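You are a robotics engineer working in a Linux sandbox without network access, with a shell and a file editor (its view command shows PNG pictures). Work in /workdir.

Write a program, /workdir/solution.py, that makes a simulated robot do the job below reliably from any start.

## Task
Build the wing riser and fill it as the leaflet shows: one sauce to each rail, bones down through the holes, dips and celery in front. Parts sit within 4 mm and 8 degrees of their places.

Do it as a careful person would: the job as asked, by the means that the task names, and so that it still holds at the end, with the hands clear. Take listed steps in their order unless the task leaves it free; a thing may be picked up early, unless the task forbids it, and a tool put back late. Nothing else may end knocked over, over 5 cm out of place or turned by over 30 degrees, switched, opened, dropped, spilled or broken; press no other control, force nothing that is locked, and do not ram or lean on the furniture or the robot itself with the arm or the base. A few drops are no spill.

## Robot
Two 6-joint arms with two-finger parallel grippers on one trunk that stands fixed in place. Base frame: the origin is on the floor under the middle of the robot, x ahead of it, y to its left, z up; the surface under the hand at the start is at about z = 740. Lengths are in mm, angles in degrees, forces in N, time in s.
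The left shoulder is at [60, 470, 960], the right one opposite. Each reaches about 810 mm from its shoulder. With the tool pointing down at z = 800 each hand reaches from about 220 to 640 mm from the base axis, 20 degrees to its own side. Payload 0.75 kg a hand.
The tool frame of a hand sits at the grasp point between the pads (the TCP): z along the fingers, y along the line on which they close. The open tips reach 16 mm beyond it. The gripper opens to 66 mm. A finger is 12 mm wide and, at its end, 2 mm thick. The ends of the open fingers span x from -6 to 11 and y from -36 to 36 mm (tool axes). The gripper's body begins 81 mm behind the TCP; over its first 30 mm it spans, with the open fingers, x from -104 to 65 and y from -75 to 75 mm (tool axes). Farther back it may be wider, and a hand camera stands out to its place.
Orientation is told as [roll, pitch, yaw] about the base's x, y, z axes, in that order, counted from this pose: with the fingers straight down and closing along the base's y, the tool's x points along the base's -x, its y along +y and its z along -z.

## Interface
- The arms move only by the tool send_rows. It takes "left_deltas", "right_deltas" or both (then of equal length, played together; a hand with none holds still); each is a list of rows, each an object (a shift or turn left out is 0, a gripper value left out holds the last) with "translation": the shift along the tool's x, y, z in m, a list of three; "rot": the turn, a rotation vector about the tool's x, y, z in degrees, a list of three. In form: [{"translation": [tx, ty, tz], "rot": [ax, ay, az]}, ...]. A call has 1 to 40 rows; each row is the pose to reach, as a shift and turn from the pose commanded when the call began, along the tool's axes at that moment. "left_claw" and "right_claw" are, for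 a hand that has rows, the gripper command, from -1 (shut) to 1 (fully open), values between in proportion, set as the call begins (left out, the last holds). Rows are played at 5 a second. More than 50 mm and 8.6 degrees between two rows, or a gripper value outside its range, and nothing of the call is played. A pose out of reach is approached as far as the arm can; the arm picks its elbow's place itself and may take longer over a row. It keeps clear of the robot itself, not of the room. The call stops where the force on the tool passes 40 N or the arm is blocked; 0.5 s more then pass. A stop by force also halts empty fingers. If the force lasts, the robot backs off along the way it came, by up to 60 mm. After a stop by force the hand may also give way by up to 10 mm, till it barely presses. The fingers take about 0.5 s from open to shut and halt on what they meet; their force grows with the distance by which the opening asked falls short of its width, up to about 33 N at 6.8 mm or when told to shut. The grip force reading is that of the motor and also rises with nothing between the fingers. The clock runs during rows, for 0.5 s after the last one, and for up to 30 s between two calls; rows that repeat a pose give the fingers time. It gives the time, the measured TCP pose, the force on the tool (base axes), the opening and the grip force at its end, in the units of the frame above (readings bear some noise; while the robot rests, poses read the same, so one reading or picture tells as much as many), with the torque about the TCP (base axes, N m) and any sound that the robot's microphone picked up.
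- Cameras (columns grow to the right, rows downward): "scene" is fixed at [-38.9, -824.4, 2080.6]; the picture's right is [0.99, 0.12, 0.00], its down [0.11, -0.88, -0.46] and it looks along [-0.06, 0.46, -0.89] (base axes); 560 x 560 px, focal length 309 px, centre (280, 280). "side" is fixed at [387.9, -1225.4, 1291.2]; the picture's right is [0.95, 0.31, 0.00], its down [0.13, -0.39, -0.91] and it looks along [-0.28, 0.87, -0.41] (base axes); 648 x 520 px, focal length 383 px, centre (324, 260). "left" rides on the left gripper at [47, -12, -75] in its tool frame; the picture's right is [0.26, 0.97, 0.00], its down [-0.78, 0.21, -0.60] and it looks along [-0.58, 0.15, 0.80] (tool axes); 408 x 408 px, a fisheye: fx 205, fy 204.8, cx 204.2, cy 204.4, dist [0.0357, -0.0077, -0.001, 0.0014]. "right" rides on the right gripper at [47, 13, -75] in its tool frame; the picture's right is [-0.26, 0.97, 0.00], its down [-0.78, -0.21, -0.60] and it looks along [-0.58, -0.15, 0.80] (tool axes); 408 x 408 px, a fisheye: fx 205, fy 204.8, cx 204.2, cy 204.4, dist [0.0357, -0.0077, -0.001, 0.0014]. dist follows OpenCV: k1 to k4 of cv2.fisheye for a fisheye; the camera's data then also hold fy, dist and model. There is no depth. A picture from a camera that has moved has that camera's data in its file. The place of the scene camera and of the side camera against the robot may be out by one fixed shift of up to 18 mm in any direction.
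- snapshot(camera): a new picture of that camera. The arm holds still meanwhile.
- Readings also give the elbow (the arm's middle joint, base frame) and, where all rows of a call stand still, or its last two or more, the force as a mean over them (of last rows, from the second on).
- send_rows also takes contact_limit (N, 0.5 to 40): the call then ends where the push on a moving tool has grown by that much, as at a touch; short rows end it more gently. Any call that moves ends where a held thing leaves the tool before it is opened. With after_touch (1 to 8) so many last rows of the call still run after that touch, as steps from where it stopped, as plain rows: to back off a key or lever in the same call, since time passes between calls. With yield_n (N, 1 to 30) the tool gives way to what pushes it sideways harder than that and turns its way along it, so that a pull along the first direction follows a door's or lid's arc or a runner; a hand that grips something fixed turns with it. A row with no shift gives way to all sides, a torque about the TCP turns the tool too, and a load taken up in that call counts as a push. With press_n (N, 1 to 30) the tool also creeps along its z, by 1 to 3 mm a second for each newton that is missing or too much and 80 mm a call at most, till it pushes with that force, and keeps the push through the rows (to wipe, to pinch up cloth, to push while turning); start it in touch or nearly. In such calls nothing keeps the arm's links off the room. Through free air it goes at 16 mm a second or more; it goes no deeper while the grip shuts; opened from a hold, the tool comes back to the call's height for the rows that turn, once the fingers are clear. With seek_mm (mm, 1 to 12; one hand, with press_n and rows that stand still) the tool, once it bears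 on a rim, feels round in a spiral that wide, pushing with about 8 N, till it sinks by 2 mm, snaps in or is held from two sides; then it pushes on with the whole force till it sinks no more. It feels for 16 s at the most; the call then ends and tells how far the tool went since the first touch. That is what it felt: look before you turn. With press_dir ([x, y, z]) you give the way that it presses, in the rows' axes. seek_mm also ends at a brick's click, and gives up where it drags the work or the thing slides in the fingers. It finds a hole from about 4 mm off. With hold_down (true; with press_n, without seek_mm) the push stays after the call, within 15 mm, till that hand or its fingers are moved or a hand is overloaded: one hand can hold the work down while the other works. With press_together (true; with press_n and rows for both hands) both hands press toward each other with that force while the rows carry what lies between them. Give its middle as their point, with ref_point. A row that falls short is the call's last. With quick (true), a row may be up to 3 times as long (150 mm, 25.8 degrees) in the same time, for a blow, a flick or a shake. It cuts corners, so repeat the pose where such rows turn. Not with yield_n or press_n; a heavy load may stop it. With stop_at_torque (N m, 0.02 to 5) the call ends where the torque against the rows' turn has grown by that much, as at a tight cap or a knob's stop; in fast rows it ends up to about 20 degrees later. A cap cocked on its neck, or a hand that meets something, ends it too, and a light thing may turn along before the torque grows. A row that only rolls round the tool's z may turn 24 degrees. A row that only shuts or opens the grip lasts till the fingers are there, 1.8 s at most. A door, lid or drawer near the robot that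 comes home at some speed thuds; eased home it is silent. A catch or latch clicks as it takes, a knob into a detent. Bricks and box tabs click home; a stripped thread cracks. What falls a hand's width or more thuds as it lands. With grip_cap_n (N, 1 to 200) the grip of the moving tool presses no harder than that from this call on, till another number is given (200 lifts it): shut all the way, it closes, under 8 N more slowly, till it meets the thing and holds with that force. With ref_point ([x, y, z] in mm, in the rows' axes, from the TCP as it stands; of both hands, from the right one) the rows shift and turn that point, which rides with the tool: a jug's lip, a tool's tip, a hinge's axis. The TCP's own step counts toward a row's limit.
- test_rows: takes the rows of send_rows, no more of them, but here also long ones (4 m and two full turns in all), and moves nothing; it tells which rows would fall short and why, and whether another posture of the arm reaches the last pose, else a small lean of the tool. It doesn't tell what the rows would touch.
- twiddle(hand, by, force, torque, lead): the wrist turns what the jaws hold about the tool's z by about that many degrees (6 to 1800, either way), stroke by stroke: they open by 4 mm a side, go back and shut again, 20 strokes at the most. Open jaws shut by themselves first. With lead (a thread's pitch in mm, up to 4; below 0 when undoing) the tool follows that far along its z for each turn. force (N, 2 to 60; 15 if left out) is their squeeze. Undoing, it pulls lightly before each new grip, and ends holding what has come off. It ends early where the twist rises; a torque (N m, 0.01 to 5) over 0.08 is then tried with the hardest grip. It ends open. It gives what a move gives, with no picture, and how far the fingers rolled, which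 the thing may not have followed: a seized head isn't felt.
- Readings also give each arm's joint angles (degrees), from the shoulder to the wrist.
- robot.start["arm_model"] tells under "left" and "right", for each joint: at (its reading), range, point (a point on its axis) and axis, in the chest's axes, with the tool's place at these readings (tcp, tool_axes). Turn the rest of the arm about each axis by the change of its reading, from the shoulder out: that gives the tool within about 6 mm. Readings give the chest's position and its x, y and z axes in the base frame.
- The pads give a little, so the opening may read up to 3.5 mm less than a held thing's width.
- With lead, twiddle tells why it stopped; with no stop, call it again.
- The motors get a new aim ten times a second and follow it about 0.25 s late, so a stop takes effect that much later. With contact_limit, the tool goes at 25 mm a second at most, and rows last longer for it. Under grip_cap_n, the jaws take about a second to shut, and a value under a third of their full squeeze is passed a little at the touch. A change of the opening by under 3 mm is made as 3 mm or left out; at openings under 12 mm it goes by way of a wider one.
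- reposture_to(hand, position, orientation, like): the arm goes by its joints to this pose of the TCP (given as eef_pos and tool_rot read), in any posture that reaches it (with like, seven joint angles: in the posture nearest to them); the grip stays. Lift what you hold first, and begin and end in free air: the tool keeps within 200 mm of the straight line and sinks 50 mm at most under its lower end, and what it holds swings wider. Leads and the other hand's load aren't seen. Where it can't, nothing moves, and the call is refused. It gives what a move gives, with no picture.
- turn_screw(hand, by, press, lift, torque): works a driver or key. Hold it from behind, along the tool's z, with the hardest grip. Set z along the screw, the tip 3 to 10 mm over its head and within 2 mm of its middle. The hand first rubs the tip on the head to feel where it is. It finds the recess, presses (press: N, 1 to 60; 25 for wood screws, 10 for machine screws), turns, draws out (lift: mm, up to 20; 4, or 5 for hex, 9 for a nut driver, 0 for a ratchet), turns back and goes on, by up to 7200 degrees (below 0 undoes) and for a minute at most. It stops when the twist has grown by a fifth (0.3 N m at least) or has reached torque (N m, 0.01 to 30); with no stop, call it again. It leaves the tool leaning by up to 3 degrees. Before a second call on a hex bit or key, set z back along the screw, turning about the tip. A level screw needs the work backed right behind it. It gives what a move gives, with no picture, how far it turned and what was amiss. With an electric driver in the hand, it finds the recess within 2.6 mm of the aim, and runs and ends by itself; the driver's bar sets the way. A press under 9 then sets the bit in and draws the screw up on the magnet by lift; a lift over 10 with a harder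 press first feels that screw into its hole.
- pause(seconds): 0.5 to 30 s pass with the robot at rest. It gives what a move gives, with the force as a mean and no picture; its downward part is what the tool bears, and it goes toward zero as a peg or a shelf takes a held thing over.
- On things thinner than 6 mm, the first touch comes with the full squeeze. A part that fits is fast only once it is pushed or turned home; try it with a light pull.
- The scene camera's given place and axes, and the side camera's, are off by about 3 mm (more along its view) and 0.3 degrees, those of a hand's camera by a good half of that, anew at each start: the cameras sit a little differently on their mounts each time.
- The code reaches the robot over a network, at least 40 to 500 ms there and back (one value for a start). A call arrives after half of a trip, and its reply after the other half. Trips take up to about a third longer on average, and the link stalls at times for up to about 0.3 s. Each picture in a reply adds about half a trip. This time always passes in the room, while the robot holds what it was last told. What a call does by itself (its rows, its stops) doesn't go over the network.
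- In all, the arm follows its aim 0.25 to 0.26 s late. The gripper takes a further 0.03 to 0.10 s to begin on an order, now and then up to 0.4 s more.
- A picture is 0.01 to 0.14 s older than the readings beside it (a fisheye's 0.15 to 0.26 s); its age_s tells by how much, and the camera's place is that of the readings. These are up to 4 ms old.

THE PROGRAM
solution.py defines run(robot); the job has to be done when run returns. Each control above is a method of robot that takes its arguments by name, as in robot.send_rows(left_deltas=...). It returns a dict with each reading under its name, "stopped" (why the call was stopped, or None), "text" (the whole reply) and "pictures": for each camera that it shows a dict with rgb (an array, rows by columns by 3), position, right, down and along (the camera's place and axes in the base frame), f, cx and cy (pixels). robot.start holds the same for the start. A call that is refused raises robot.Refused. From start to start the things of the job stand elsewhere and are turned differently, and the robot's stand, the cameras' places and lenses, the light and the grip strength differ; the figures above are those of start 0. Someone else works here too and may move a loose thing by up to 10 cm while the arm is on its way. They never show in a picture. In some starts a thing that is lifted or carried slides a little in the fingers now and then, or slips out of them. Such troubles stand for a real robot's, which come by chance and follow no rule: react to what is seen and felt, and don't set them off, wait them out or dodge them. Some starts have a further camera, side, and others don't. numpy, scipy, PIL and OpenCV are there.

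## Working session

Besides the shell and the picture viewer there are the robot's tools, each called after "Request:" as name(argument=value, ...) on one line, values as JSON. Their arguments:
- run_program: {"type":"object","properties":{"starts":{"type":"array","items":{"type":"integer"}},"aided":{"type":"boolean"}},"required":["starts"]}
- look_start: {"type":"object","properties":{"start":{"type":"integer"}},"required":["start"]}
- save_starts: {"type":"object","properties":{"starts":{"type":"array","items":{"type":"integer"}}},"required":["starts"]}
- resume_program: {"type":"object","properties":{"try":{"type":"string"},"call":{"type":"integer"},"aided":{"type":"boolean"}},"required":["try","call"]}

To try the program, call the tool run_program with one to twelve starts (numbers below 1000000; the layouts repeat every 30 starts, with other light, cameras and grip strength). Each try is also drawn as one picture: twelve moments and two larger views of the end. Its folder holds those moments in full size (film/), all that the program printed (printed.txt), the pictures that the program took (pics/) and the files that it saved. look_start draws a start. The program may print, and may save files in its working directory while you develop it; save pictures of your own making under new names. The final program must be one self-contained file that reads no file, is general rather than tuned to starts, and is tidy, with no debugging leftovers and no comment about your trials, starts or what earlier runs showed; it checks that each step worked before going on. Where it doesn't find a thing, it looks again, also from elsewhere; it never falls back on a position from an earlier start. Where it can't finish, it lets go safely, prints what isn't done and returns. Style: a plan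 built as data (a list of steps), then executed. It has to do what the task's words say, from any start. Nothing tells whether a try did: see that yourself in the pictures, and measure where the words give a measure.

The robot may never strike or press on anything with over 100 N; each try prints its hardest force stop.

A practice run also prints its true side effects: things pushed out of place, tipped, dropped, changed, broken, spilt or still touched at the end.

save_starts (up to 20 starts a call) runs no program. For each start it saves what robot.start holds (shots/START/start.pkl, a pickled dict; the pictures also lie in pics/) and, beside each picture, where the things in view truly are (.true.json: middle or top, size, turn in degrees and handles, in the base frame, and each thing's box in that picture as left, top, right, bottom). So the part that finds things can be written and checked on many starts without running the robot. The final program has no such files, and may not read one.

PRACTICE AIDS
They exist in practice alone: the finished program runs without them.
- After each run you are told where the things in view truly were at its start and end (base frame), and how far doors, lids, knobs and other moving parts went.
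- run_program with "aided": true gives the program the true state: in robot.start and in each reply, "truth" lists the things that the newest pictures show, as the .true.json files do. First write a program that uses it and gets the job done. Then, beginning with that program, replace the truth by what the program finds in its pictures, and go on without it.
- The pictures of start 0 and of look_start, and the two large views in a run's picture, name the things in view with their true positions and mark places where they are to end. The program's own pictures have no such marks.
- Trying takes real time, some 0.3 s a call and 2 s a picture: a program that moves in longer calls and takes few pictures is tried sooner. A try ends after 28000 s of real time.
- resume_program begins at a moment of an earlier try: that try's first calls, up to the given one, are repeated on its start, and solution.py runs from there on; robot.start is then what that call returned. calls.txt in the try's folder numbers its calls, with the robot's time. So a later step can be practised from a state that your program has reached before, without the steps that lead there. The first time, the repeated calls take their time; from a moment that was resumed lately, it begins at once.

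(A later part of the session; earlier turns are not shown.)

```bash
cd /workdir; cat src/k_job.py; cat src/j_finder.py
```

```text
# ---------------------------------------------------------------- the job

Step = namedtuple("Step", "kind colour place")
Way = namedtuple("Way", "cost thing hand grip turn taking meeting_pose")
# A rail that lies beyond FAR_AHEAD can't be brought to a top step that is farther than LONG_REACH from both shoulders.
FAR_AHEAD, LONG_REACH = 660, 705
# Meat can't be taken beyond this level distance from a shoulder; its tray is then pulled nearer by PULL.
MEAT_REACH, PULL = 703, 34


class Missing(Trouble):
    """A part that a step needs has not been found."""


def build_plan(board, last_rail_x=0.0):
    """The leaflet's steps, with each part's place on the board; of like places, the one hardest to reach comes first."""
    def reach(place):
        return min(np.linalg.norm(apply(board, place) - shoulder(hand)) for hand in SIDE)

    rails = [np.array([RISER_X + (k - 1) * STEP_RUN, 0, top - GROOVE_DEPTH]) for k, top in enumerate(STEP_TOPS)]
    plan = [("pan", None, (RISER_X, 0, 0))]
    plan += [("side", None, (RISER_X, y, -GROOVE_DEPTH)) for y in (-GROOVE_Y, GROOVE_Y)]
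    top_first = last_rail_x > FAR_AHEAD and reach(rails[2]) > LONG_REACH
    plan += [("rail", None, rails[k]) for k in ((0, 2, 1) if top_first else (0, 1, 2))]
    for colour, rail in zip(("yellow", "brown", "red"), rails[::-1]):
        holes = [rail + (0, k * HOLE_PITCH, RAIL_THICKNESS + MEAT_SEAT) for k in (0, 1, -1)]
        plan += [("lollipop", colour, place) for place in sorted(holes, key=reach, reverse=True)]
    plan += [("cup", colour, (FRONT_X, k * POCKET_PITCH, -POCKET_DEPTH)) for k, colour in ((1, "pale"), (0, "red"), (-1, "green"))]
    plan += [("celery", None, (FRONT_X, y, -POCKET_DEPTH)) for y in (CELERY_Y, -CELERY_Y)]
    return [Step(kind, colour, pose(place)) for kind, colour, place in plan]


class Job(Finder):
    """Chooses a part, a hand and a grip for each step, and carries it out."""

    def __init__(self, robot):
        super().__init__(robot)
        self.todo, self.pulled = build_plan(pose()), False

    def placed(self, kind):
        return [thing for thing in self.world.things if thing.kind == kind and thing.step]

    def carriers(self, step):
        if step.kind == "rail":
            return self.placed("side")
        if step.kind == "lollipop":
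            return [rail for rail in self.placed("rail") if abs(rail.step.place[0, 3] - step.place[0, 3]) < 1]
        return [self.board]

    def seat(self, step):
        """Where a step's part belongs, going by where the parts that carry it have been seen."""
        place = step.place
        if step.kind == "rail":
            right, left = [apply(side.local @ inverse(side.step.place), place[:3, 3] + Y * side.step.place[1, 3])
                           for side in sorted(self.carriers(step), key=lambda side: side.step.place[1, 3])]
            place = frame(Z, left - right, (left + right) / 2)
        if step.kind == "lollipop":
            rail = self.carriers(step)[0]
            holes = apply(rail.local, [(0, k * HOLE_PITCH, RAIL_THICKNESS + MEAT_SEAT) for k in (-1, 0, 1)])
            place = pose(min(holes, key=lambda hole: np.linalg.norm(hole - place[:3, 3])))
        return self.world.where(self.board) @ place

    def in_place(self, thing, step, slack=1.0):
        """Whether a part sits in a step's place; meat may lean in its hole."""
        limits = (6.5, 3.5, 25) if thing.kind == "lollipop" else (4, 3.5, 7)
        return thing.parent not in SIDE and np.all(np.abs(miss(thing, self.world.where(thing), self.seat(step))) < slack * np.array(limits))

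    # ------------------------------------------------------------ choosing

    def candidates(self, step):
        """The parts worth planning for: one begun with, the nearest rail, the piece of meat that suits the place's distance."""
        world = self.world
        free = [t for t in world.things if (t.kind, t.colour) == step[:2] and not t.step]
        if not free:
            raise Missing(f"no {step.kind} is found")
        begun = [thing for thing in free if thing.origin is not None or self.in_place(thing, step)]
        if begun:
            return [max(begun, key=lambda thing: (thing.parent in SIDE, self.in_place(thing, step)))]
        if step.kind == "rail":
            return [min(free, key=lambda thing: world.where(thing)[0, 3])]
        if step.kind == "lollipop":
            def far(where):
                return np.linalg.norm(where[:3, 3] - shoulder("right"))
            rank = sum(far(self.seat(other)) < far(self.seat(step)) - 1 for other in self.todo if other[:2] == step[:2])
            return [sorted(free, key=lambda thing: far(world.where(thing)))[min(rank, len(free) - 1)]]
        return free

    def best_way(self, thing, seat, where=None, changes=1):
        """How a part gets to a seat from where it is, or from another pose, changing hands so many times at most."""
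        world, kind, scene = self.world, KINDS[thing.kind], self.scene_about(thing)
        changes *= thing.kind != "cup"
        held = thing.parent if thing.parent in SIDE and where is None else None
        sources = [Hold(thing)] if held else [
            Site(world, hand, thing, world.where(thing) if where is None else where, lift_of(thing), scene) for hand in SIDE]

        def target(hand, as_held=False):
            return Site(world, hand, thing, shifted(seat, Z * kind.drop), kind.entry - kind.drop + 8, scene, kind.tilts, as_held)

        targets, ways = {hand: target(hand, hand == held) for hand in SIDE}, []
        for source in sources:
            cost, g = choose_grip(source, targets[source.hand])
            ways.append(Way(cost, thing, source.hand, source.grip(g), targets[source.hand].turn(g), None, None))
        for source in sources if changes and min(way.cost for way in ways) > 2 else ():
            cost, g, taking, meeting_pose = choose_handover(world, thing, source, targets[OTHER[source.hand]], scene)
            ways.append(Way(cost + 2, thing, source.hand, source.grip(g), None, taking, meeting_pose))
        for source in sources if changes > 1 and np.isinf(min(way.cost for way in ways)) else ():
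            cost, g, taking, meeting_pose = choose_handover(world, thing, source, Midair(OTHER[source.hand], thing), scene)
            ways.append(Way(cost + choose_grip(target(source.hand))[0], thing, source.hand, source.grip(g), None, taking, meeting_pose))
        return min(ways, key=lambda way: way.cost)

    def stations(self, thing):
        """Free places to set a part down on its way: where it or its like came from, or at the board's front."""
        def on_board(place):
            return Place(lambda: self.world.where(self.board) @ place, [self.board])

        if thing.parent in SIDE:
            yield Place(thing.origin.copy, [])
        for step in self.todo if thing.kind == "cup" else ():
            if step.kind == "cup" and step.colour != thing.colour:
                yield on_board(step.place)
            if step.kind == "celery":
                yield from (on_board(shifted(step.place, (x, 0, POCKET_DEPTH))) for x in (0, -15, 15))
        for other in self.placed("cup" if thing.kind == "celery" else thing.kind):
            for yaw in (0, 45, 90, 135) if thing.kind == "celery" else (0,):
                if other.origin is not None:
                    yield Place((other.origin @ pose(turn=Z * yaw)).copy, [])

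    def station(self, thing, seat):
        """The best place from which a part that can't go straight to its seat can be taken anew, if there is one."""
        best, least = None, np.inf
        for place in self.stations(thing):
            cost = self.best_way(thing, place.seat(), changes=0).cost
            if cost < least:
                cost += self.best_way(thing, seat, place.seat()).cost
            if cost < least:
                best, least = place, cost
            if least < (1 if thing.kind == "cup" else 4):
                break
        return best

    # ------------------------------------------------------------ doing

    def bring(self, thing, place):
        """Carry a part to a place, planning anew from how it sits in the fingers."""
        for _ in range(6):
            way = self.best_way(thing, place.seat(), changes=2)
            if np.isinf(way.cost):
                break
            if thing.parent not in SIDE:
                self.pick_up(way.hand, thing, way.grip)
            elif way.taking:
                self.hand_over(way.hand, thing, way.taking, way.meeting_pose)
            else:
                return self.put_down(way.hand, thing, place, way.turn)
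        thing.hemmed_in = True
        raise Doubtful(f"no hand can bring the {thing} to its place", thing)

    def carry_out(self, step):
        place, things = Place(functools.partial(self.seat, step), self.carriers(step)), self.candidates(step)
        thing = things[0]
        if not self.in_place(thing, step):
            cost, thing = min((self.best_way(thing, place.seat()) for thing in things), key=lambda way: way.cost)[:2]
            station = self.station(thing, place.seat()) if np.isinf(cost) else None
            if station:
                self.bring(thing, station)
            self.bring(thing, place)
            if not self.in_place(thing, step):
                raise Doubtful(f"the {thing} doesn't sit in its place", thing)
        self.world.attach(thing, self.board)
        thing.step = step

    def recover(self, trouble):
        """Bring the hands clear, see what they still hold, and find what has gone."""
        world, lost = self.world, trouble.thing if isinstance(trouble, Doubtful) else None
        seats = [self.seat(step) for step in self.todo[:1]]
        for hand in sorted(SIDE, key=lambda hand: bool(world.held(hand))):
            thing = world.held(hand)
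            if thing and not world.grasps(hand):
                self.forget(thing, *seats)
                self.withdraw(hand, shifted(world.tool(hand), Z * 40))
            self.come_clear(hand)
        if lost and (lost is self.board or lost.step):
            self.find_board_again()
        elif lost in world.things and lost.parent not in SIDE:
            self.forget(lost, *seats)
        if isinstance(trouble, Missing):
            self.find_parts(self.free_hands(world.where(self.board)[:3, 3]), astray=True)
        elif self.missing and self.missing[-1].hunches:
            self.find_again(self.missing[-1])
        for hand in SIDE:
            if world.held(hand):
                self.rest(OTHER[hand])
                watching = self.go_and_see(OTHER[hand], world.tool(hand)[:3, 3], 190, lambda ways: 3 * (ways @ world.tool(hand)[:3, 1]) ** 2)
                self.check_hold(hand, watcher=OTHER[hand] if watching else None)
                self.rest(OTHER[hand])

    def insist(self, action, *arguments):
        """Try an action, and after each trouble recover and try again."""
        trouble = None
        for _ in range(8):
            try:
                if trouble:
                    self.recover(trouble)
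                return action(*arguments)
            except Trouble as error:
                if isinstance(error, Missing) and isinstance(trouble, Missing):
                    raise
                trouble = error
        raise trouble

    def inspect(self):
        """Look at the finished riser from both sides; gives the parts that the pictures don't show in their places.

        The sides are hidden by now, and the rails speak for them.
        """
        world, spot = self.world, apply(self.world.where(self.board), [0, 0, 40])
        parts = [thing for thing in world.things if thing.step and thing.kind != "side"]
        votes = dict.fromkeys([self.board, *parts], 0)
        for hand in SIDE:
            for picture in filter(None, (self.survey(hand, spot, swing, 240) for swing in (-50, 30))):
                self.look(hand, self.board, picture=picture)
                for thing in votes:
                    fit = world.compare(hand, picture, thing, shaken_by(thing, 1))[0]
                    votes[thing] += (fit.seen > 15) * (1 if fit.edges > 0.45 and fit.inside > 0.5 else -1)
                if votes[self.board] < 0 and sum(votes.values()) < 0:
                    raise Lost(self.board)
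            self.rest(hand)
        return [thing for thing in parts if votes[thing] < 0 or not self.in_place(thing, thing.step, slack=2)]

    def reach_for_food(self):
        """If some meat lies too far off, pull its tray a little nearer by the rim, and find the food anew."""
        world = self.world
        food = [thing for thing in world.things if thing.kind in FOOD]
        far, hand = min((max((np.hypot(*(world.where(thing)[:3, 3] - shoulder(hand))[:2]) for thing in food), default=0), hand)
                        for hand in SIDE)
        if far < MEAT_REACH or self.pulled or "lollipop" not in self.trays:
            return
        tray = self.trays["lollipop"]
        grip = min(grips(RIM_SPOT, X, 4, 10, range(-20, 21, 10), touch=13.5 * Z),
                   key=lambda grip: grip.cost + np.nan_to_num(strain(world, hand, tray @ grip.pose), nan=np.inf))
        shift = tray[:3, :3] @ RIM_WAY * PULL
        self.pinch(hand, tray @ grip.pose, grip)
        self.pulled = True
        for thing in food:
            self.forget(thing, shifted(world.where(thing), shift))
        start = world.tool(hand)
        self.glide(hand, shifted(tray @ grip.pose, shift), pace=3, free=False)
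        self.trays["lollipop"] = shifted(tray, (world.tool(hand) - start)[:3, 3] * [1, 1, 0])
        self.let_go(hand, grip)
        self.find_parts([hand])

    def take_stock(self):
        """Find the board, the parts and their trays, and lay the plan out for them."""
        world = self.world
        for hand in SIDE:
            self.rest(hand)
        self.find_board()
        self.find_parts(SIDE)
        self.find_trays()
        self.note_fixtures()
        self.reach_for_food()
        self.note_fixtures()
        self.back = max(apply(world.where(thing), thing.shape.cloud)[:, 0].max() for thing in world.things) + 45
        rails = [world.where(thing)[0, 3] for thing in world.things if thing.kind == "rail"]
        self.todo = build_plan(world.where(self.board), max(rails, default=0))

    def work(self):
        """Carry out the plan; food that the last look doesn't find in its place is looked for and put there once more."""
        self.insist(self.take_stock)
        for last_round in (False, True):
            while self.todo:
                self.insist(self.carry_out, self.todo[0])
                self.todo.pop(0)
            amiss = self.insist(self.inspect)
            self.todo = [thing.step for thing in amiss]
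            if last_round or not amiss or any(thing.kind not in FOOD for thing in amiss):
                return
            for thing in amiss:
                self.forget(thing, self.seat(thing.step))
            self.insist(self.find_again, amiss[0])

    def set_free(self, hand):
        """Put back what the hand holds, or else lower it till it is nearly down, and take the hand away."""
< truncated lines 284-378 >
...ny")]).argmax(), apply(lying, shape.heart)
        line = np.arange(-40, 40, 1.3 * slack)
        near = np.dstack(np.meshgrid(line, line)).reshape(-1, 2)
        for tile in itertools.product(np.arange(-reach, reach + 1, 80), repeat=2):
            spot = np.r_[self.corner + self.HALF + tile, 0]
            shifts = near[(self.read(main, spot + heart + AROUND, near) > 0.5).sum(1) >= 2]
            for yaw in yaws if len(shifts) else ():
                where = pose(spot, Z * yaw) @ lying
                scores = self.contrast(shape, where, shifts, slack)
                found += [(scores[k], shifted(where, np.r_[shifts[k], 0])) for k in np.argsort(-scores)[:12] if scores[k] > 0.3]
        kept = []
        for _, where in sorted(found, key=lambda entry: -entry[0]):
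            if all(np.linalg.norm(where[:3, 3] - other[:3, 3]) > 7 * slack or where[:3, 0] @ other[:3, 0] < -0.85 and turns == 1
                   for other in kept):
                kept.append(where)
                yield where


class Finder(Worker):
    """Finds the board and the parts, and finds again what has gone from its place."""

    def __init__(self, robot):
        super().__init__(robot)
        self.board = self.world.create("board", shape_of("board"))
        self.missing = [self.world.create(kind, shape_of(kind, colour), colour) for kind, colour in PARTS]
        self.trays = {}

    def survey(self, hand, spot, swing, distance=280.0):
        """Take a picture of a spot from above, leaning away from the shoulder and swung round by so much."""
        way = unit(0.55 * heading(bearing(spot - shoulder(hand)) + swing) - Z)
        self.floor = TABLE + TALLEST
        try:
            return self.go_and_see(hand, spot, distance, lambda ways: 6 * ways @ way) and self.picture(hand)
        finally:
            self.floor = TABLE

    def suppose(self, thing, where, sigmas):
        """Start the thing off at a pose found in a picture."""
        self.world.put(thing, None, where, level_spread(where, sigmas))

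    def spot_board(self, hand, picture, spot):
        """Look for the board's outline, then for the turn at which its grooves and pockets fit."""
        world, fits, (lying, sigmas) = self.world, [], LYING["board"]
        for where in itertools.islice(TopView(picture, world.camera(hand), spot).proposals(self.board, lying, slack=10), 1):
            for quarter in range(4):
                self.suppose(self.board, where @ pose(turn=Z * 90 * quarter), sigmas)
                fit = world.compare(hand, picture, self.board)[0]
                fits.append((fit.edges * fit.seen, fit.edges, self.board.local))
        fits.sort(key=lambda fit: -fit[0])
        if fits and fits[0][0] > max(150, 1.25 * fits[1][0]) and fits[0][1] > 0.66:
            self.suppose(self.board, fits[0][2], sigmas)
            world.things.append(self.board)

    def find_board(self):
        """Find the board, and calibrate the arms by looking at it from several sides."""
        world = self.world
        for hand in SIDE:
            spots, good = itertools.cycle([(520, 20), (500, 130), (500, -100), (430, 20), (620, 20)]), 0
            for swing in (0, -70, 70, -30, 30, 0, -90, 90, -50, 50):
                known = self.board in world.things
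                spot = world.where(self.board)[:3, 3] - Y * SIDE[hand] * 30 + 5 * Z if known else np.r_[next(spots), TABLE]
                picture = self.survey(hand, spot, swing, 240 if good else 300)
                if picture and not known:
                    self.spot_board(hand, picture, spot)
                good += bool(picture) and self.board in world.things and world.observe(hand, picture, self.board, edges=0.62)[1]
                if good == 4:
                    break
            self.rest(hand)
            if good < 2:
                raise Trouble(f"the {hand} camera doesn't find the board")
        self.board.views = 3

    def overlaps(self, shape, where):
        """Whether a part here would take up another's room; on the board and in the pan it may lie."""
        cloud = apply(where, shape.cloud)
        return any((other.shape.distance(apply(inverse(self.world.where(other)), cloud))
                    < (-5 if other.kind in ("board", "pan") else 1)).mean() > 0.12 for other in self.world.things)

    def view(self, hand, picture, spot):
        """Check the known things against a picture, and keep it for the search."""
        world = self.world
        for thing in sorted(world.things, key=lambda thing: -thing.views):
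            if np.linalg.norm(world.where(thing)[:3, 3] - world.camera(hand)[:3, 3]) < 420:
                fit, good = world.observe(hand, picture, thing, edges=0.55, inside=0.65)
                good = good or self.catch_up(hand, picture, thing)
                thing.views = min(thing.views + 1, 3) if good else thing.views - (fit.seen > 25)
        return View(hand, world.joints[hand], picture, world.camera(hand), TopView(picture, world.camera(hand), spot))

    def fit(self, view, thing, where, spread):
        back = inverse(view.camera)
        return match(view.picture, thing.shape, back @ where, [(s, back @ at) for s, at in self.world.bodies(view.hand)], spread)

    def support(self, views, thing, where):
        """How many edge samples speak for this pose in all the pictures, less those against; 0 if it doesn't convince."""
        fits = [fit for view in views for fit in [self.fit(view, thing, where, BETWEEN_VIEWS)] if fit.seen > 15]
        seen, edges, inside = np.reshape([(fit.seen, fit.edges, fit.inside) for fit in fits], (-1, 3)).T
        if ((edges > 0.65) & (inside > 0.7)).sum() < 2 or seen @ edges < 0.6 * seen.sum() or seen @ inside < 0.7 * seen.sum():
            return 0
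        return seen @ (edges - 0.3 - 2 * (1 - inside))

    def fuse(self, views, thing, where, sigmas):
        """The pose near this one that suits the pictures best, taking them in turn; None if the first doesn't show it."""
        spread = level_spread(where, sigmas)
        for view in views:
            fit = self.fit(view, thing, where, spread + BETWEEN_VIEWS / 4)
            if fit.seen > 20 and fit.edges > 0.55 and fit.inside > 0.7:
                damping = np.linalg.inv(np.eye(6) + fit.information @ BETWEEN_VIEWS / 4)
                pull = (fit.information + np.linalg.inv(spread + BETWEEN_VIEWS / 4)) @ fit.twist
                spread = np.linalg.inv(np.linalg.inv(spread) + damping @ fit.information)
                where = where @ small_pose(spread @ damping @ pull)
            elif view is views[0]:
                return None
        return where

    def ways_to_lie(self, thing):
        """How a part that has left its tray may lie: on the counter, on the board or on the riser."""
        tops = [TABLE + 2, TABLE + BOARD_THICKNESS]
        if thing.kind in ("rail", "lollipop") and any(other.step and other.kind == "side" for other in self.world.things):
            tops += [tops[1] + top - GROOVE_DEPTH + RAIL_THICKNESS for top in STEP_TOPS]
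        return [shifted(rest, Z * top) for top in tops for rest in RESTING.get(thing.kind, [pose()])]

    def guesses(self, views, wanted, astray):
        """Lists of poses, each with its sigmas, at which parts of one sort seem to be; the likelier list comes first."""
        thing, turns = wanted[0], [views[k:] + views[:k] for k in range(len(views))]
        loose = [FLAT, LEANING if thing.kind == "cup" else ASTRAY]

        def proposed(lying, choice):
            return [(self.fuse(order if choice is loose else order[:1], thing, where, sigmas), sigmas) for order in turns
                    for where in itertools.islice((where for where in itertools.islice(order[0].top.proposals(thing, lying), 12)
                                                   if not self.overlaps(thing.shape, where)), 4) for sigmas in choice]

        lying, sigmas = LYING[thing.kind]
        yield proposed(lying, [sigmas]) + [(self.fuse(order, thing, where, sigmas), sigmas) for each in wanted
                                           for where in each.hunches for sigmas in loose for order in turns]
        for lying in self.ways_to_lie(thing) * astray:
            yield proposed(lying, loose)

    def likelihood(self, thing, where, sigmas):
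        """A part lies flat rather than leaning, and it doesn't hover."""
        if sigmas not in (ASTRAY, LEANING):
            return 1
        scene = Scene([(other.shape, self.world.where(other)) for other in self.world.things] + self.fixtures)
        return 0.85 if scene.clearance(apply(where, thing.shape.cloud)) < 5 else 0.6

    def search(self, views, astray):
        """Give up the loose things that the pictures contradict, and look in them for the missing ones."""
        world, new = self.world, []
        for thing in [thing for thing in world.things if thing.views <= 0 and not thing.step and thing is not self.board]:
            self.forget(thing)
        for sort in dict.fromkeys((thing.kind, thing.colour) for thing in self.missing):
            wanted = [thing for thing in self.missing if (thing.kind, thing.colour) == sort]
            for guesses in self.guesses(views, wanted, astray):
                guesses = [guess for guess in guesses if guess[0] is not None]
                while wanted and guesses:
                    scores = [self.support(views, wanted[0], where) * self.likelihood(wanted[0], where, sigmas)
                              for where, sigmas in guesses]
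                    if max(scores) <= 0:
                        break
                    new.append(wanted.pop())
                    self.suppose(new[-1], *guesses[np.argmax(scores)])
                    self.missing.remove(new[-1])
                    world.things.append(new[-1])
                    guesses = [guess for guess in guesses if not self.overlaps(new[-1].shape, guess[0])]
                if not wanted:
                    break
        for view in views:
            now = world.joints[view.hand]
            world.moved(view.hand, view.joints)
            for thing in new:
                thing.views += world.observe(view.hand, view.picture, thing, edges=0.6, inside=0.7)[1]
            world.moved(view.hand, now)

    def forget(self, thing, *hunches):
        """Count a part as missing, with poses at which it is worth looking for it first."""
        thing.hunches = [self.world.where(thing), *hunches]
        thing.parent, thing.step, thing.found, thing.views = None, None, None, 0
        self.world.things.remove(thing)
        self.missing.append(thing)

    def look_over(self, hand, spots, swings, astray):
        pictures = ((self.survey(hand, spot, swing), spot) for spot, swing in zip(spots, swings))
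        self.search([self.view(hand, picture, spot) for picture, spot in pictures if picture], astray)
        self.rest(hand)

    def find_parts(self, hands, astray=False):
        """Look over the counter on both sides of the board till every part has been seen twice."""
        world, middle = self.world, self.world.where(self.board)[1, 3]
        trays = [(430, 250), (600, 250), (600, 400), (430, 400), (500, 320)]
        rounds = [((0, 30, -30, 0, 60), trays), ((-50, -40, 40, 60, -70), trays),
                  ((0, 40, -40, 0, 70), [(400, 90), (620, 110), (660, 0), (400, 0), (500, 40)]),
                  ((0, 0, 30, -30, 0), [(680, 200), (680, 380), (600, 540), (430, 540), (520, 480)]), ((70, 60, 0, -50, 0), trays)]
        for k, (swings, spots) in enumerate(rounds):
            for hand in hands:
                self.look_over(hand, [np.array([x, middle - SIDE[hand] * y, TRAY + 10]) for x, y in spots], swings, astray or k > 0)
                if not self.missing and all(thing.views > 1 for thing in world.things if not thing.step):
                    return

    def find_trays(self):
        """Place the trays by the parts that lie on them."""
        for kind, axis in (("rail", 0), ("lollipop", 2)):
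            poses = np.array([self.world.where(thing) for thing in self.world.things if thing.kind == kind])
            if len(poses):
                yaw = np.median([bearing(way * np.sign(way[0])) for way in poses[:, :3, axis]])
                self.trays[kind] = pose([*np.median(poses[:, :2, 3], axis=0), TABLE], Z * yaw)

    def note_fixtures(self):
        for thing in self.world.things:
            thing.found = self.world.where(thing)
        self.fixtures = [(shape, middle @ at) for kind, middle in self.trays.items() for shape, at in FIXTURES[kind]]

    def free_hands(self, spot):
        """The empty hands, brought to rest; the one nearer to the spot comes first."""
        hands = sorted((hand for hand in SIDE if not self.world.held(hand)), key=lambda hand: np.linalg.norm(shoulder(hand) - spot))
        for hand in hands:
            self.rest(hand)
        return hands

    def find_board_again(self):
        """Search about the board's last place for a pose at which it fits a picture, with all that rides on it."""
        world, last, sigmas = self.world, self.board.local, LYING["board"][1]
        riders = [self.board] + [thing for thing in world.things if thing.step]
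        shifts = sorted(itertools.product(range(-90, 91, 30), range(-90, 91, 30), [0]), key=np.linalg.norm)

        def agreement(hand, picture, shift):
            self.suppose(self.board, shifted(last, shift), sigmas)
            fit = world.compare(hand, picture, self.board)[0]
            if fit.seen < 60:
                return 0
            self.suppose(self.board, self.board.local @ small_pose(fit.twist), FOUND_AGAIN)
            fits = [world.compare(hand, picture, thing)[0] for thing in riders]
            return sum(fit.seen * fit.edges * fit.inside for fit in fits) / max(sum(fit.seen for fit in fits), 1)

        for hand in self.free_hands(last[:3, 3]):
            for picture in filter(None, (self.survey(hand, last[:3, 3], swing) for swing in (0, -50, 50))):
                if any(agreement(hand, picture, shift) > 0.55 for shift in shifts) and self.look(hand, *riders, picture=picture):
                    return self.rest(hand)
                self.suppose(self.board, last, FOUND_AGAIN)
            self.rest(hand)
        raise Trouble("the board isn't found again")

    def find_again(self, thing):
        """Search about the place from which a part has gone, then the whole counter."""
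        world, spot = self.world, np.r_[thing.hunches[0][:2, 3], TRAY + 10]
        hands = self.free_hands(spot)
        for other in world.things:
            if np.linalg.norm(world.where(other)[:3, 3] - spot) < 200:
                other.views = 1
        for hand, swings in zip(hands * 2, [(0, -50, 50, 25), (-25, 80, -80, 0)]):
            self.look_over(hand, [spot + 40 * heading(90 * k + swings[0]) for k in range(4)], swings, astray=True)
            if not self.missing:
                return
        self.find_parts(hands, astray=True)
```

```bash
cd /workdir; sed -n 280,310p src/k_job.py; sed -n 1,72p src/j_finder.py; dev/mk.sh dbg.py; cat dev/dbg.py | head -120; cat dev/first.py; cat dev/t12.py
```

```text
            self.insist(self.find_again, amiss[0])

    def set_free(self, hand):
        """Put back what the hand holds, or else lower it till it is nearly down, and take the hand away."""
        world, thing = self.world, self.world.held(hand)
        if thing:
            try:
                self.bring(thing, Place(thing.origin.copy, []))
            except Trouble:
                if thing.parent == hand:
                    room = self.scene(hand).clearance(apply(world.where(thing), thing.shape.cloud), 300)
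                    self.glide(hand, shifted(world.tool(hand), -Z * room), pace=8, free=False)
                    self.let_go(hand, thing.grip)
                    world.attach(thing, None)
        self.come_clear(hand)
        self.rest(hand)


def run(robot):
    job = Job(robot)
    try:
        job.work()
    except Trouble as trouble:
        print(f"Stopped: {trouble}.")
    for hand in SIDE:
        try:
            job.set_free(hand)
        except Trouble as trouble:
            print(f"The {hand} hand stays where it is: {trouble}.")
    left = [" ".join(filter(None, (step.colour, step.kind))) for step in job.todo]
    print("Not done: " + ", ".join(left) + "." if left else "The wing riser is built and filled.")
# ---------------------------------------------------------------- finding the parts

# How each kind lies at the start, and how closely: tilts and turn, then shifts.
LYING = {
    "board": (pose(Z * (TABLE + BOARD_THICKNESS)), (0.03, 0.03, 6, 25, 25, 0.2)),
    "pan": (pose(Z * TRAY), (0.3, 0.3, 2.5, 4, 4, 1)),
    "side": (pose(Z * TRAY), (0.7, 0.7, 3, 5, 5, 1)),
    "rail": (pose(Z * (TRAY + 8)), (0.3, 0.3, 2, 4, 4, 1)),
    "lollipop": (pose(Z * (TRAY + MEAT_RADIUS), Y * 85), (0.1, 2, 6, 4, 4, 1)),
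    "cup": (pose(Z * TRAY), (0.2, 0.2, 0.1, 4, 4, 1)),
    "celery": (pose(Z * TRAY), (2, 0.5, 6, 4, 4, 1)),
}
# How a part may lie on any flat top after a fall or a move.
RESTING = {"side": [pose(), pose(Z * 4.5, X * 90), pose(Z * 4.5, X * -90)], "lollipop": [pose(Z * MEAT_RADIUS, Y * 101)]}
FLAT, LEANING, ASTRAY = (0.7, 0.7, 4, 5, 5, 1.5), (2.5, 2.5, 4, 8, 8, 2), (7, 7, 5, 6, 6, 7)
FOUND_AGAIN = (0.03, 0.03, 1.5, 3, 3, 0.2)
PARTS = ([("pan", None)] + [("rail", None)] * 3 + [("side", None)] * 2 + [("cup", colour) for colour in ("red", "green", "pale")]
         + [("lollipop", colour) for colour in ("yellow", "brown", "red")] * 3 + [("celery", None)] * 2)
TALLEST = 125.0
BETWEEN_VIEWS = spread_of(0.8, 0.8, 0.8, 2.5, 2.5, 2.5)
View = namedtuple("View", "hand joints picture camera top")


@functools.lru_cache(None)
def shape_of(kind, colour=None):
    return board_shape() if kind == "board" else KINDS[kind].shape(*[colour] * bool(colour))


class TopView:
    """A picture's cues, thrown onto the plane of the trays."""
    STEP, HALF = 1.5, 330

    def __init__(self, picture, camera, middle):
        self.eye, self.corner = camera[:3, 3], middle[:2] - self.HALF
        line = np.arange(0, 2 * self.HALF, self.STEP)
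        grid = np.dstack([*np.meshgrid(line + self.corner[0], line + self.corner[1]), np.full((len(line),) * 2, TRAY)])
        pixels = picture.project(apply(inverse(camera), grid))
        clear = lookup(picture.clear, pixels) > 0.99
        clear[[0, -1]] = clear[:, [0, -1]] = False
        self.cues = np.where(clear, [cv2.GaussianBlur(lookup(cue, pixels), (0, 0), 0.8) for cue in picture.cues], np.nan)

    def read(self, cue, points, shifts):
        """The cues at these points under each of these level shifts; NaN where the picture doesn't show them."""
        scale = (self.eye[2] - TRAY) / np.maximum(self.eye[2] - points[:, 2], 20) / self.STEP
        cells = [np.clip(((points[:, k] - self.eye[k] + shifts[:, k, None]) * scale + (self.eye[k] - self.corner[k]) / self.STEP
                          + 0.5).astype(np.int32), 0, self.cues.shape[1] - 1) for k in (1, 0)]
        return self.cues[cue, cells[0], cells[1]]

    def contrast(self, shape, where, shifts, slack):
        """How well the shape's outline parts its colours from the rest, under each of these shifts."""
        index, outward = shape.outline(apply(inverse(where), self.eye))
        scores = []
        for cue in np.unique(shape.cue[index]):
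            if CUES[cue] != "any" and (CUES[cue] != "light" or shape.rim.all()):
                own = np.flatnonzero(shape.cue[index] == cue)
                own = own[::len(own) // 36 + 1]
                inner, outer = (self.read(cue, apply(where, shape.points[index[own]] + way * outward[own]), shifts)
                                for way in (-slack, slack))
                step = np.clip(inner - outer, -0.5, 1)
                scores.append(np.nansum(step, 1) / np.maximum(np.isfinite(step).sum(1), 0.75 * len(own)))
        return np.min(scores, 0) if scores else np.zeros(len(shifts))

    def proposals(self, thing, lying, slack=3.0, reach=160):
        """Poses at which a thing may lie like this, the likeliest first."""
        shape, found = thing.shape, []
        turns = KINDS[thing.kind].turns if thing.kind in ("pan", "rail", "celery", "cup") else 1
        yaws = np.arange(0, 360 / turns, 1.8 * slack / shape.radius / RAD)
        main, heart = np.bincount(shape.cue[shape.cue != CUES.index("any")]).argmax(), apply(lying, shape.heart)
        line = np.arange(-40, 40, 1.3 * slack)
        near = np.dstack(np.meshgrid(line, line)).reshape(-1, 2)
        for tile in itertools.product(np.arange(-reach, reach + 1, 80), repeat=2):
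            spot = np.r_[self.corner + self.HALF + tile, 0]
import pickle,time,sys
np.set_printoptions(precision=1,suppress=True,linewidth=170)
class Proxy:
    def __init__(s,r): s.r=r; s.calls=0; s.truth={}; s.Refused=r.Refused; s.start=r.start; s.pics=0
    def __getattr__(s,n):
        f=getattr(s.r,n)
        def g(**k):
            s.calls+=1; out=f(**k)
            if 'truth' in out: s.truth=out['truth']
            if n=='snapshot': s.pics+=1
            if out.get('stopped'): log('  STOP',s.calls,out['stopped'])
            odd=[l for l in out.get('text','').split('\n') if l and 'joints allow' not in l and not l.startswith(('time','left_','right_','chest','every row','picture','camera')) and n!='snapshot']
            if odd and not out.get('stopped'): log('  TEXT',s.calls,n,' | '.join(odd)[:200])
            return out
        return g
DUMP=[]
_observe=World.observe
def observe(self,hand,picture,thing,*a,**k):
    before=inverse(self.camera(hand))@self.where(thing)
    m,ok=_observe(self,hand,picture,thing,*a,**k)
    d=DUMP[picture.idx]; d['res'].append((0,str(thing),ok,m.seen,m.edges,m.inside,m.misfit,m.twist,before))
    record(self,hand,d)
    return m,ok
_picture=Rig.picture
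def picture(self,hand):
    p=_picture(self,hand); W=self.world
    DUMP.append(dict(hand=hand,jpg=cv2.imencode('.png',p.rgb)[1],width=W.widths[hand],mount=W.mount(hand),res=[],call=ROBOT.calls,grey=self.greys[hand],lens=(p.focal,p.centre,p.dist),joints=dict(W.joints),truth=ROBOT.truth))
    p.idx=len(DUMP)-1; record(W,hand,DUMP[-1]); return p
Rig.picture=picture
def record(self,hand,d):
    d['things']=[(t.kind,t.colour,inverse(self.camera(hand))@self.where(t)) for t in self.things]; d['camera']=self.camera(hand)
    d['other']=(self.widths[OTHER[hand]],inverse(self.camera(hand))@self.tool(OTHER[hand]))
World.observe=observe
GREYS={}
def dump():
    for d in DUMP: d['id']=None
    pickle.dump(DUMP,open('dump.pkl','wb')); pickle.dump(STATES,open('states.pkl','wb'))
COL={'lemon':'yellow','barbecue':'brown','buffalo':'red'}
def tlist(t): return t['things'] if isinstance(t,dict) else t
def vs_truth(W,thing):
    T=[t for t in tlist(ROBOT.truth) if {'lollipop':'lolli'}.get(thing.kind,thing.kind) in t['name']]
    if not T: return ''
    P=W.where(thing); c=apply(P,{'side':(0,0,58.5),'rail':(0,0,5),'pan':(0,0,8),'lollipop':(0,0,-22.8),'board':(0,0,-8)}.get(thing.kind,(0,0,0)))
    t=min(T,key=lambda t:np.linalg.norm(t['centre']-c))
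    return 'est-true %s tilt %.1f/%s yaw %.1f/%s'%(c-t['centre'],angle(P[:3,2],Z),t['tilt'],bearing(P[:3,0])-90,t['yaw'])
LOGF=None
def log(*a):
    global LOGF
    LOGF=LOGF or open('log.txt','w',buffering=1); print(*a,file=LOGF)
STATES=[]
def snap(job,tag):
    W=job.world; ix=lambda n:(W.things.index(n) if n in W.things else None) if isinstance(n,Thing) else n
    STATES.append(dict(tag=tag,call=ROBOT.calls,mounts=W.mounts,joints=dict(W.joints),errors={h:e.copy() for h,e in W.errors.items()},cov=W.covariance.astype(np.float64).copy(),widths=dict(W.widths),back=job.back,states=[t.states for t in W.things],extra=[(t.views,t.grip and tuple(t.grip),t.origin) for t in W.things],greys=job.greys,missing=[(t.kind,t.colour,t.states,t.hunches,t.origin) for t in job.missing],fixtures=[at for _,at in job.fixtures],misses=[t.misses for t in W.things],found=[t.found for t in W.things],
      things=[(t.kind,t.colour,ix(t.parent),t.local.copy(),tuple(t.step) if t.step else None) for t in W.things],todo=[tuple(s) for s in getattr(job,'todo',[])],command=dict(job.command),way=dict(job.way),bias={h:b.copy() for h,b in job.bias.items()}))
def at(job): return 'c%d p%d t%.0f'%(ROBOT.calls,len(DUMP),job.reply['time'])
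def wrap_method(cls,name,before=None,after=None):
    f=getattr(cls,name)
    def g(self,*a,**k):
        if before: before(self,*a,**k)
        r=f(self,*a,**k)
        if after: after(self,r,*a,**k)
        return r
    setattr(cls,name,g)
LAST={}
def lean(W,thing,grip): return angle((W.where(thing)@grip.pose)[:3,2],-Z)
wrap_method(Job,'best_way',after=lambda s,r,*a,**k:LAST.update(cost=r.cost))
wrap_method(Job,'carry_out',lambda s,step:(snap(s,'step'),log('#%d %s cpu%.0f STEP %d %s %s'%(len(STATES)-1,at(s),time.process_time(),20-len(s.todo),step.kind,step.colour))))
wrap_method(Job,'pick_up',lambda s,h,t,g:log('  %s pick %s cost %.1f lean %.0f at %s w%.1f'%(at(s),h[0],LAST['cost'],lean(s.world,t,g),g.pose[:3,3],g.width)))
wrap_method(Job,'hand_over',lambda s,h,t,g,m:(snap(s,'over'),log('  #%d %s over cost %.1f at %s'%(len(STATES)-1,at(s),LAST['cost'],g.pose[:3,3]))))
wrap_method(Job,'take',after=lambda s,r,h,t,g:log('    %s took w%.1f f%.1f local %s'%(at(s),s.world.widths[h],s.reply[h+'_finger_force'],twist_of(t.local@g.pose))))
def put(s,h,t,p,turn):
    snap(s,'put'); LAST.update(seat=lambda:p.seat()@turn,hand=h,thing=t); log('  #%d %s put %s cost %.1f tilt %.0f'%(len(STATES)-1,at(s),h[0],LAST['cost'],angle(turn[:3,2],Z)))
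def state(s,tag):
    W=s.world; t=LAST['thing']; h=LAST['hand']; seat=LAST['seat'](); d=twist_of(inverse(seat)@W.where(t))
    log('    %s %s off %s rot %s w%.1f F%s'%(at(s),tag,W.where(t)[:3,3]-seat[:3,3],d[:3],W.widths[h],np.round(s.reply[h+'_ft_force'])))
wrap_method(Job,'put_down',put,lambda s,*a:(state(s,'free'),LAST.pop('thing')))
wrap_method(Job,'run_in',after=lambda s,*a:LAST.update(tag='over'))
wrap_method(Job,'feel_down',after=lambda s,*a:LAST.update(tag='FELT'))
wrap_method(Job,'follow',after=lambda s,r,h,g,pace=0,free=1:pace==4 and LAST.update(tag='FELT'))
wrap_method(Job,'run_on',after=lambda s,*a:LAST.update(tag='DOWN'))
wrap_method(Job,'check_hold',after=lambda s,r,h,*b,watcher=None,**k:(r.count(s.world.held(h))<1+bool(watcher) and log('    %s hold seen %d of %d'%(at(s),r.count(s.world.held(h)),1+bool(watcher))),LAST.get('tag') and 'thing' in LAST and state(s,LAST.pop('tag')+' w'*bool(watcher))))
wrap_method(Job,'pinch',after=lambda s,r,h,t,g:(log('  %s pinched at %s off %s w%.1f F%s'%(at(s),t[:3,3],(s.world.tool(h)-t)[:3,3],s.world.widths[h],s.reply[h+'_ft_force'])),s.picture(h)))
wrap_method(Job,'find_trays',after=lambda s,r:log('  trays',{k:twist_of(p).round(1)[2:5].tolist() for k,p in s.trays.items()}))
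wrap_method(Job,'recover',lambda s,t:(snap(s,'trouble'),log('  #%d %s TROUBLE %s'%(len(STATES)-1,at(s),t)),TROUBLES.append('%d:%s'%(20-len(s.todo),str(t)[:70]))))
wrap_method(Job,'search',lambda s,v,a:(snap(s,'search'),LAST.update(cpu=time.process_time(),n=len(s.world.things))),after=lambda s,r,v,a:log('  #%d %s searched %.0fs %s missing %s'%(len(STATES)-1,at(s),time.process_time()-LAST['cpu'],[(str(t),twist_of(t.local).round().tolist()) for t in s.world.things[LAST['n']:]] if a and len(s.world.things)-LAST['n']<3 else '',[str(t) for t in s.missing] if len(s.missing)<6 else len(s.missing))))
wrap_method(Job,'inspect',after=lambda s,r:log('  %s inspected'%at(s),[str(t) for t in r],'; '.join('%s v%d %.1f %.1f %.0f'%(t.kind[:3],t.views,*miss(t,s.world.where(t),s.seat(t.step))) for t in s.world.things if t.step)))
wrap_method(Job,'let_go',lambda s,h,g:log('    %s let go at w%.1f %s F%s'%(at(s),s.world.widths[h],s.world.tool(h)[:3,3],s.reply[h+'_ft_force'])))
wrap_method(Job,'catch_up',after=lambda s,r,h,p,t:r and log('    %s caught up %s'%(at(s),t)))
_compare=World.compare
def compare(self,hand,picture,thing,extra=0.0):
    r=_compare(self,hand,picture,thing,extra)
    if sys._getframe(1).f_code.co_name=='inspect': DUMP[picture.idx].setdefault('votes',[]).append((str(thing),*r[0][2:]))
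    return r
World.compare=compare
wrap_method(Job,'__init__',after=lambda s,*a:LAST.update(job=s))
TROUBLES=[]
_run=run
def run(robot):
    global ROBOT
    import traceback
    ROBOT=Proxy(robot)
    try: _run(ROBOT)
    except Exception as e: log(traceback.format_exc()); print('CRASH',repr(e))
    job=LAST['job']; print(at(job),'cpu%.0f'%time.process_time(),TROUBLES[:8]); snap(job,'end'); dump()
_build_plan=build_plan
def build_plan(*a): return _build_plan(*a)[:1]
# planner feasibility over layouts
from lay import *
import time
def tag(w): return (w.hand[0].upper() if not w.taking else w.hand[0]+OTHER[w.hand][0])+'%.0f'%(w.cost-2*bool(w.taking)) if w.cost<99 else 'XX'
def fake(s):
    W=layout(s); job=Job.__new__(Job); job.world=W; job.board=[t for t in W.things if t.kind=='board'][0]; job.missing=[]; job.trays={}; job.floor=TABLE; job.find_trays()
    if s in(15,16):
        for t in W.things:
            if t.kind in FOOD: t.local=shifted(t.local,RIM_WAY*PULL)
        job.find_trays()
    job.back=45+max(apply(W.where(t),t.shape.cloud)[:,0].max() for t in W.things); job.front=min(apply(W.where(t),t.shape.cloud)[:,0].min() for t in W.things); job.todo=build_plan(W.where(job.board),max(W.where(t)[0,3] for t in W.things if t.kind=="rail")); return job
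def put(job,t,P):
    if t.origin is None: t.origin=job.world.where(t)
    t.parent=job.board; t.local=inverse(job.board.local)@P
if __name__=='__main__':
 lo=int(os.environ.get('FROM',0)); hi=int(os.environ.get('TO',20))
 for s in map(int,sys.argv[1:]):
    job=fake(s); W=job.world; t0=time.time(); line=[]
    for i in range(hi):
        step=job.todo[0]; seat=job.seat(step); C=job.candidates(step); t=C[0]; pre=''
        if i>=lo:
            w=min((job.best_way(t,seat) for t in C),key=lambda w:w.cost); t=w.thing
            if np.isinf(w.cost):
                    try: p=job.station(t,seat); pre+='[%s %s%s]'%(tag(job.best_way(t,p.seat())),'P' if p.carriers else 'T',p.seat()[:2,3].round()); put(job,t,p.seat()); w=job.best_way(t,seat)
                    except AttributeError: pass
            line.append('%-3s'%(pre+tag(w)+('/%.0f'%(90-angle(w.grip.pose[:3,1],Z)))*(w.grip.width==37.3))+('~' if w.turn is not None and w.turn[2,2]<.9999 else '')+(' |' if i in(0,2,5,8,11,14,17) else ''))
        put(job,t,seat); t.step=step; job.todo.pop(0)
    print('%2d'%s,' '.join(line),'%.0fs'%(time.time()-t0),flush=True)
```

```bash
cd /workdir; cat src/i_worker.py
```

```text
# ---------------------------------------------------------------- taking and putting down

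# How far a part may move unseen: in the fingers (about and along the tool's axes), then the board when it is pushed.
GRIPPED = (0.7, 2.5, 0.7, 1.5, 0.4, 1.5)
CARRIED = (0.2, 1.0, 0.2, 0.5, 0.1, 0.5)
SLID = (2, 8, 2, 5, 0.5, 5)
SLID_FLAT = (0.3, 8, 0.3, 5, 0.2, 5)
NUDGED = (0.02, 0.02, 0.25, 0.8, 0.8, 0.02)
# An upward force beyond what the joints' friction shows in free air.
TOUCH = 6.5

# Where a part is to go: a function that gives its pose, and the things that carry it there.
Place = namedtuple("Place", "seat carriers")
Seating = namedtuple("Seating", "score edges local")


class Doubtful(Trouble):
    """A trouble after which a part has to be looked for anew."""

    def __init__(self, message, thing):
        super().__init__(message)
        self.thing = thing


class Lost(Doubtful):
    def __init__(self, thing):
        super().__init__(f"the {thing} is not where it was", thing)


def in_tool_axes(local, sigmas):
    change = adjoint(inverse(local))
    return change @ spread_of(*sigmas) @ change.T


def miss(thing, where, seat):
    """How far a part is from its seat: sideways, upward, and in degrees."""
    off = apply(where, thing.shape.heart) - apply(seat, thing.shape.heart)
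    if KINDS[thing.kind].turns > 2:
        return np.hypot(*off[:2]), off[2], angle(where[:3, 2], seat[:3, 2])
    turns = [np.linalg.norm(rotvec((inverse(seat @ turn) @ where)[:3, :3])) for turn in symmetries(thing.kind)]
    return np.hypot(*off[:2]), off[2], min(turns)


class Worker(Cell):
    """Takes parts, passes them from hand to hand and puts them down, looking as it goes."""

    def close_on(self, hand, thing, grip, squeeze):
        """Shut the fingers on a thing that lies somewhere or that the other hand holds."""
        def tool(by):
            return backed(self.world.where(thing) @ grip.pose, by)

        self.set_fingers(hand, grip.opening)
        self.travel(hand, tool(BACK_OFF))
        if not self.look(hand, thing):
            raise Lost(thing)
        self.settle(hand, tool(BACK_OFF), 3.5, up_and_down=5)
        self.glide(hand, tool(20))
        self.look(hand, thing)
        self.settle(hand, tool(20), (grip.opening - grip.width) / 3.5, up_and_down=4)
        self.glide(hand, tool(0))
        for _ in range(3):
            self.look(hand, thing)
            self.settle(hand, tool(0), 1.6, tries=3, up_and_down=1.8)
            if np.linalg.norm((self.world.tool(hand) - tool(0))[:3, 3]) < 3.5:
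                break
        self.set_fingers(hand, 0, squeeze)
        if not is_held(grip, self.world.widths[hand]):
            thing.misses.append(grip.pose)
            self.world.loosen(thing, shaken_by(thing, 2))
            self.let_go(hand, grip)
            raise Trouble(f"the fingers miss the {thing}")

    def take(self, hand, thing, grip):
        world = self.world
        self.close_on(hand, thing, grip, KINDS[thing.kind].squeeze)
        if thing.origin is None:
            thing.origin = world.where(thing)
        local = inverse(world.tool(hand)) @ world.where(thing)
        pads = local @ grip.pose
        local = shifted(turned(local, np.cross(pads[:3, 1], Y) / RAD, pads[:3, 3]), -Y * pads[1, 3])
        world.put(thing, hand, local, in_tool_axes(local, GRIPPED))
        thing.grip = grip

    def pinch(self, hand, tool, grip):
        """Shut the fingers on a tray's rim, with the tool at this pose."""
        self.set_fingers(hand, grip.opening)
        self.travel(hand, backed(tool))
        self.settle(hand, backed(tool, 20), 2.5, up_and_down=3)
        self.settle(hand, tool, 3, up_and_down=1.5)
        self.set_fingers(hand, 0, 20)
        if not is_held(grip, self.world.widths[hand]):
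            self.let_go(hand, grip)
            raise Trouble("the fingers miss the tray's rim")

    def let_go(self, hand, grip):
        self.set_fingers(hand, grip.opening)
        self.withdraw(hand, backed(self.world.tool(hand)))

    def check_hold(self, hand, *beside, watcher=None, carried=True):
        """See how the part sits in the fingers, where it may have slid or swung, most likely if carried; gives what was seen."""
        world, thing = self.world, self.world.held(hand)
        if not world.grasps(hand):
            raise Lost(thing)
        pictures = {eye: self.picture(eye) for eye in (hand, watcher) if eye}

        def rate(local, sigmas, handicap, eyes=tuple(pictures)):
            """How well the pictures agree on the part if it sits about so in the fingers."""
            with world.trial():
                thing.local = local
                world.loosen(thing, in_tool_axes(local, sigmas))
                for eye in eyes:
                    world.observe(eye, pictures[eye], thing, edges=0.3)
                fits = [world.compare(eye, picture, thing)[0] for eye, picture in pictures.items()]
                score = sum(fit.seen * (fit.edges - 0.3 - handicap) * fit.inside / (1 + (fit.misfit > MISFIT)) for fit in fits)
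                worst = min((fit.edges for fit in fits if fit.seen > 20), default=max(fit.edges for fit in fits))
                return Seating(score, worst, thing.local)

        before, slid = thing.local, SLID_FLAT if thing.kind == "side" and thing.grip.width < 12 else SLID
        handicap = 0.07 if carried and thing.kind not in ("cup", "celery") else 0.17
        with world.trial():
            for (eye, picture), other in itertools.product(pictures.items(), beside):
                world.observe(eye, picture, other)
            options = [rate(before, CARRIED, 0)]
            options += [rate(before, slid, handicap, eyes) for eyes in itertools.permutations(pictures)]
            if thing.kind == "pan" and max(options, key=lambda option: option.score).edges < (0.85 if carried else 0.65):
                options += [rate(shifted(turned(before, Y * swing, 8 * Z), (x, 0, z)), np.divide(slid, 2), handicap, tuple(pictures)[::-1])
                            for swing, x, z in itertools.product((-10, 0, 10), (-7, 0, 7), (-7, 0, 7))]
            if max(option.edges for option in options) < 0.6:
                swung = [rate(turned(before, Y * swing, 8 * Z), slid, 0.2) for swing in range(-112, 113, 16)]
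                options += [option for option in swung if option.edges > 0.65]
        best = max(options, key=lambda option: option.score)
        if best is not options[0]:
            thing.local = best.local
        world.loosen(thing, in_tool_axes(thing.local, CARRIED if best is options[0] else np.divide(slid, 3)))
        return self.witness(pictures, thing, *beside)

    def pick_up(self, hand, thing, grip):
        lift = lift_of(thing)
        self.rest(OTHER[hand])
        self.take(hand, thing, grip)
        self.withdraw(hand, shifted(self.world.tool(hand), Z * lift))
        self.check_hold(hand)

    def hand_over(self, giver, thing, grip, meeting_pose):
        given = thing.grip
        self.travel(giver, meeting_pose @ inverse(thing.local))
        self.check_hold(giver)
        self.take(OTHER[giver], thing, grip)
        self.let_go(giver, given)
        self.check_hold(OTHER[giver], watcher=giver)
        self.rest(giver)

    def insert(self, hand, thing, place, turn, watcher):
        """Line the held part up over its seat and lower it, stage by stage; tells whether it is seen to be in."""
        world, kind = self.world, KINDS[thing.kind]

        def readings(height):
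            return self.readings_for(hand, shifted(place.seat() @ turn, Z * height) @ inverse(thing.local))

        def stray(carried=False):
            """How far the part's feet are off sideways, how high the highest is, how far it leans, and what is seen."""
            seen = self.check_hold(hand, *place.carriers, watcher=watcher, carried=carried)
            where, seat = world.where(thing), place.seat() @ turn
            off = apply(where, kind.feet) - apply(seat, kind.feet)
            return np.hypot(off[:, 0], off[:, 1]).max(), off[:, 2].max(), angle(where[:3, 2], seat[:3, 2]), seen

        sideways, height, tilt, seen = stray(carried=True)
        if place.carriers and not set(place.carriers) & set(seen):
            raise Lost(place.carriers[0])
        for k in range(8):
            if tilt > 18:
                raise Trouble(f"the {thing} has swung in the fingers")
            self.run_in(hand, readings(kind.entry + 3 * (k == 0)), readings(kind.entry) - readings(kind.entry + 10))
            if self.reply[hand + "_ft_force"][2] > TOUCH:
                raise Trouble(f"the {thing} touches something over its place")
            sideways, height, tilt, seen = stray()
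            level = -2.5 < height - kind.drop < 3.5 if kind.drop else height < kind.entry + 6
            if thing in seen and sideways < kind.play * (1 + k / 12) and level and tilt < 2:
                break
        if thing not in seen or sideways > 3.5:
            raise Trouble(f"the {thing} can't be lined up")
        if kind.drop:
            return level and sideways < 2.2

        def shake(hard):
            world.moved(hand, world.joints[hand], shaken=hard)
            world.loosen(self.board, spread_of(*NUDGED))
            for other in world.things:
                if other.step:
                    world.loosen(other, shaken_by(other, 0.25 if kind.entry > 12 else 0.1))

        above = world.tool(hand)
        for aim in [*np.arange(kind.entry - 10, 3, -13), -2.5]:
            self.run_on(hand, [readings(aim)])
            shake(aim < 0)
            sideways, height, tilt, _ = stray()
            depth = max(kind.entry - 15 - aim, 0)
            highest = max(aim + (3.3 + depth / 6 if thing.kind in FOOD else 5.5), min(kind.entry / 3, 6))
            if sideways > 3.5 + depth / 10 or height > highest or tilt > 5 + depth / 7:
                break
        else:
            if thing.kind != "pan":
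                return True
        if thing.kind == "pan" and sideways < 6 and tilt < 5:
            # A pan that has caught on a rib slides off it when it is drawn to the middle.
            for _ in range(3):
                if sideways < 1.6 and height < 2.6:
                    break
                self.follow(hand, [readings(-1)], pace=4, free=False)
                shake(True)
                sideways, height, tilt, _ = stray()
            if sideways < 2.8 and height < 3.3:
                return True
        elif thing.kind not in FOOD and place.carriers and sideways < 5 and tilt < 5:
            self.feel_down(hand)
            for _ in range(2):
                shake(True)
                sideways, height, tilt, _ = stray()
            if sideways < 3.5 and height < 3:
                return True
        self.withdraw(hand, shifted(above, Z * 10))
        return False

    def put_down(self, hand, thing, place, turn):
        """Bring the held part over its seat, with the other hand's camera looking on, and let go once it is in."""
        world, kind, seat = self.world, KINDS[thing.kind], place.seat()
        self.travel(hand, shifted(seat @ turn, Z * (kind.entry + 14)) @ inverse(thing.local))
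        own, low = unit(seat[:3, 3] - world.camera(hand)[:3, 3]), 3 * (kind.turns > 2)
        sights = (apply(seat, kind.feet)[:, None] + AROUND + Z * (kind.entry - 2)).reshape(-1, 3)
        watching = self.go_and_see(OTHER[hand], sights, 190, lambda ways: -3 * (ways @ own) ** 2 - low * ways[:, 2] ** 2)
        watcher = OTHER[hand] if watching else None
        if not any(self.insert(hand, thing, place, turn, watcher) for _ in range(4)):
            raise Trouble(f"the {thing} doesn't go into its place")
        self.set_fingers(hand, thing.grip.opening)
        settled = place.seat() @ min(symmetries(thing.kind), key=lambda other: np.abs(other - turn)[:3, :3].sum())
        carrier = self.board if place.carriers else None
        world.put(thing, carrier, inverse(world.where(carrier)) @ settled, shaken_by(thing, 1.3))
        self.withdraw(hand, backed(world.tool(hand)))
        seen = self.witness({eye: self.picture(eye) for eye in (hand, watcher) if eye}, thing, *place.carriers)
        self.rest(OTHER[hand])
        if thing not in seen:
            raise Lost(thing)
```

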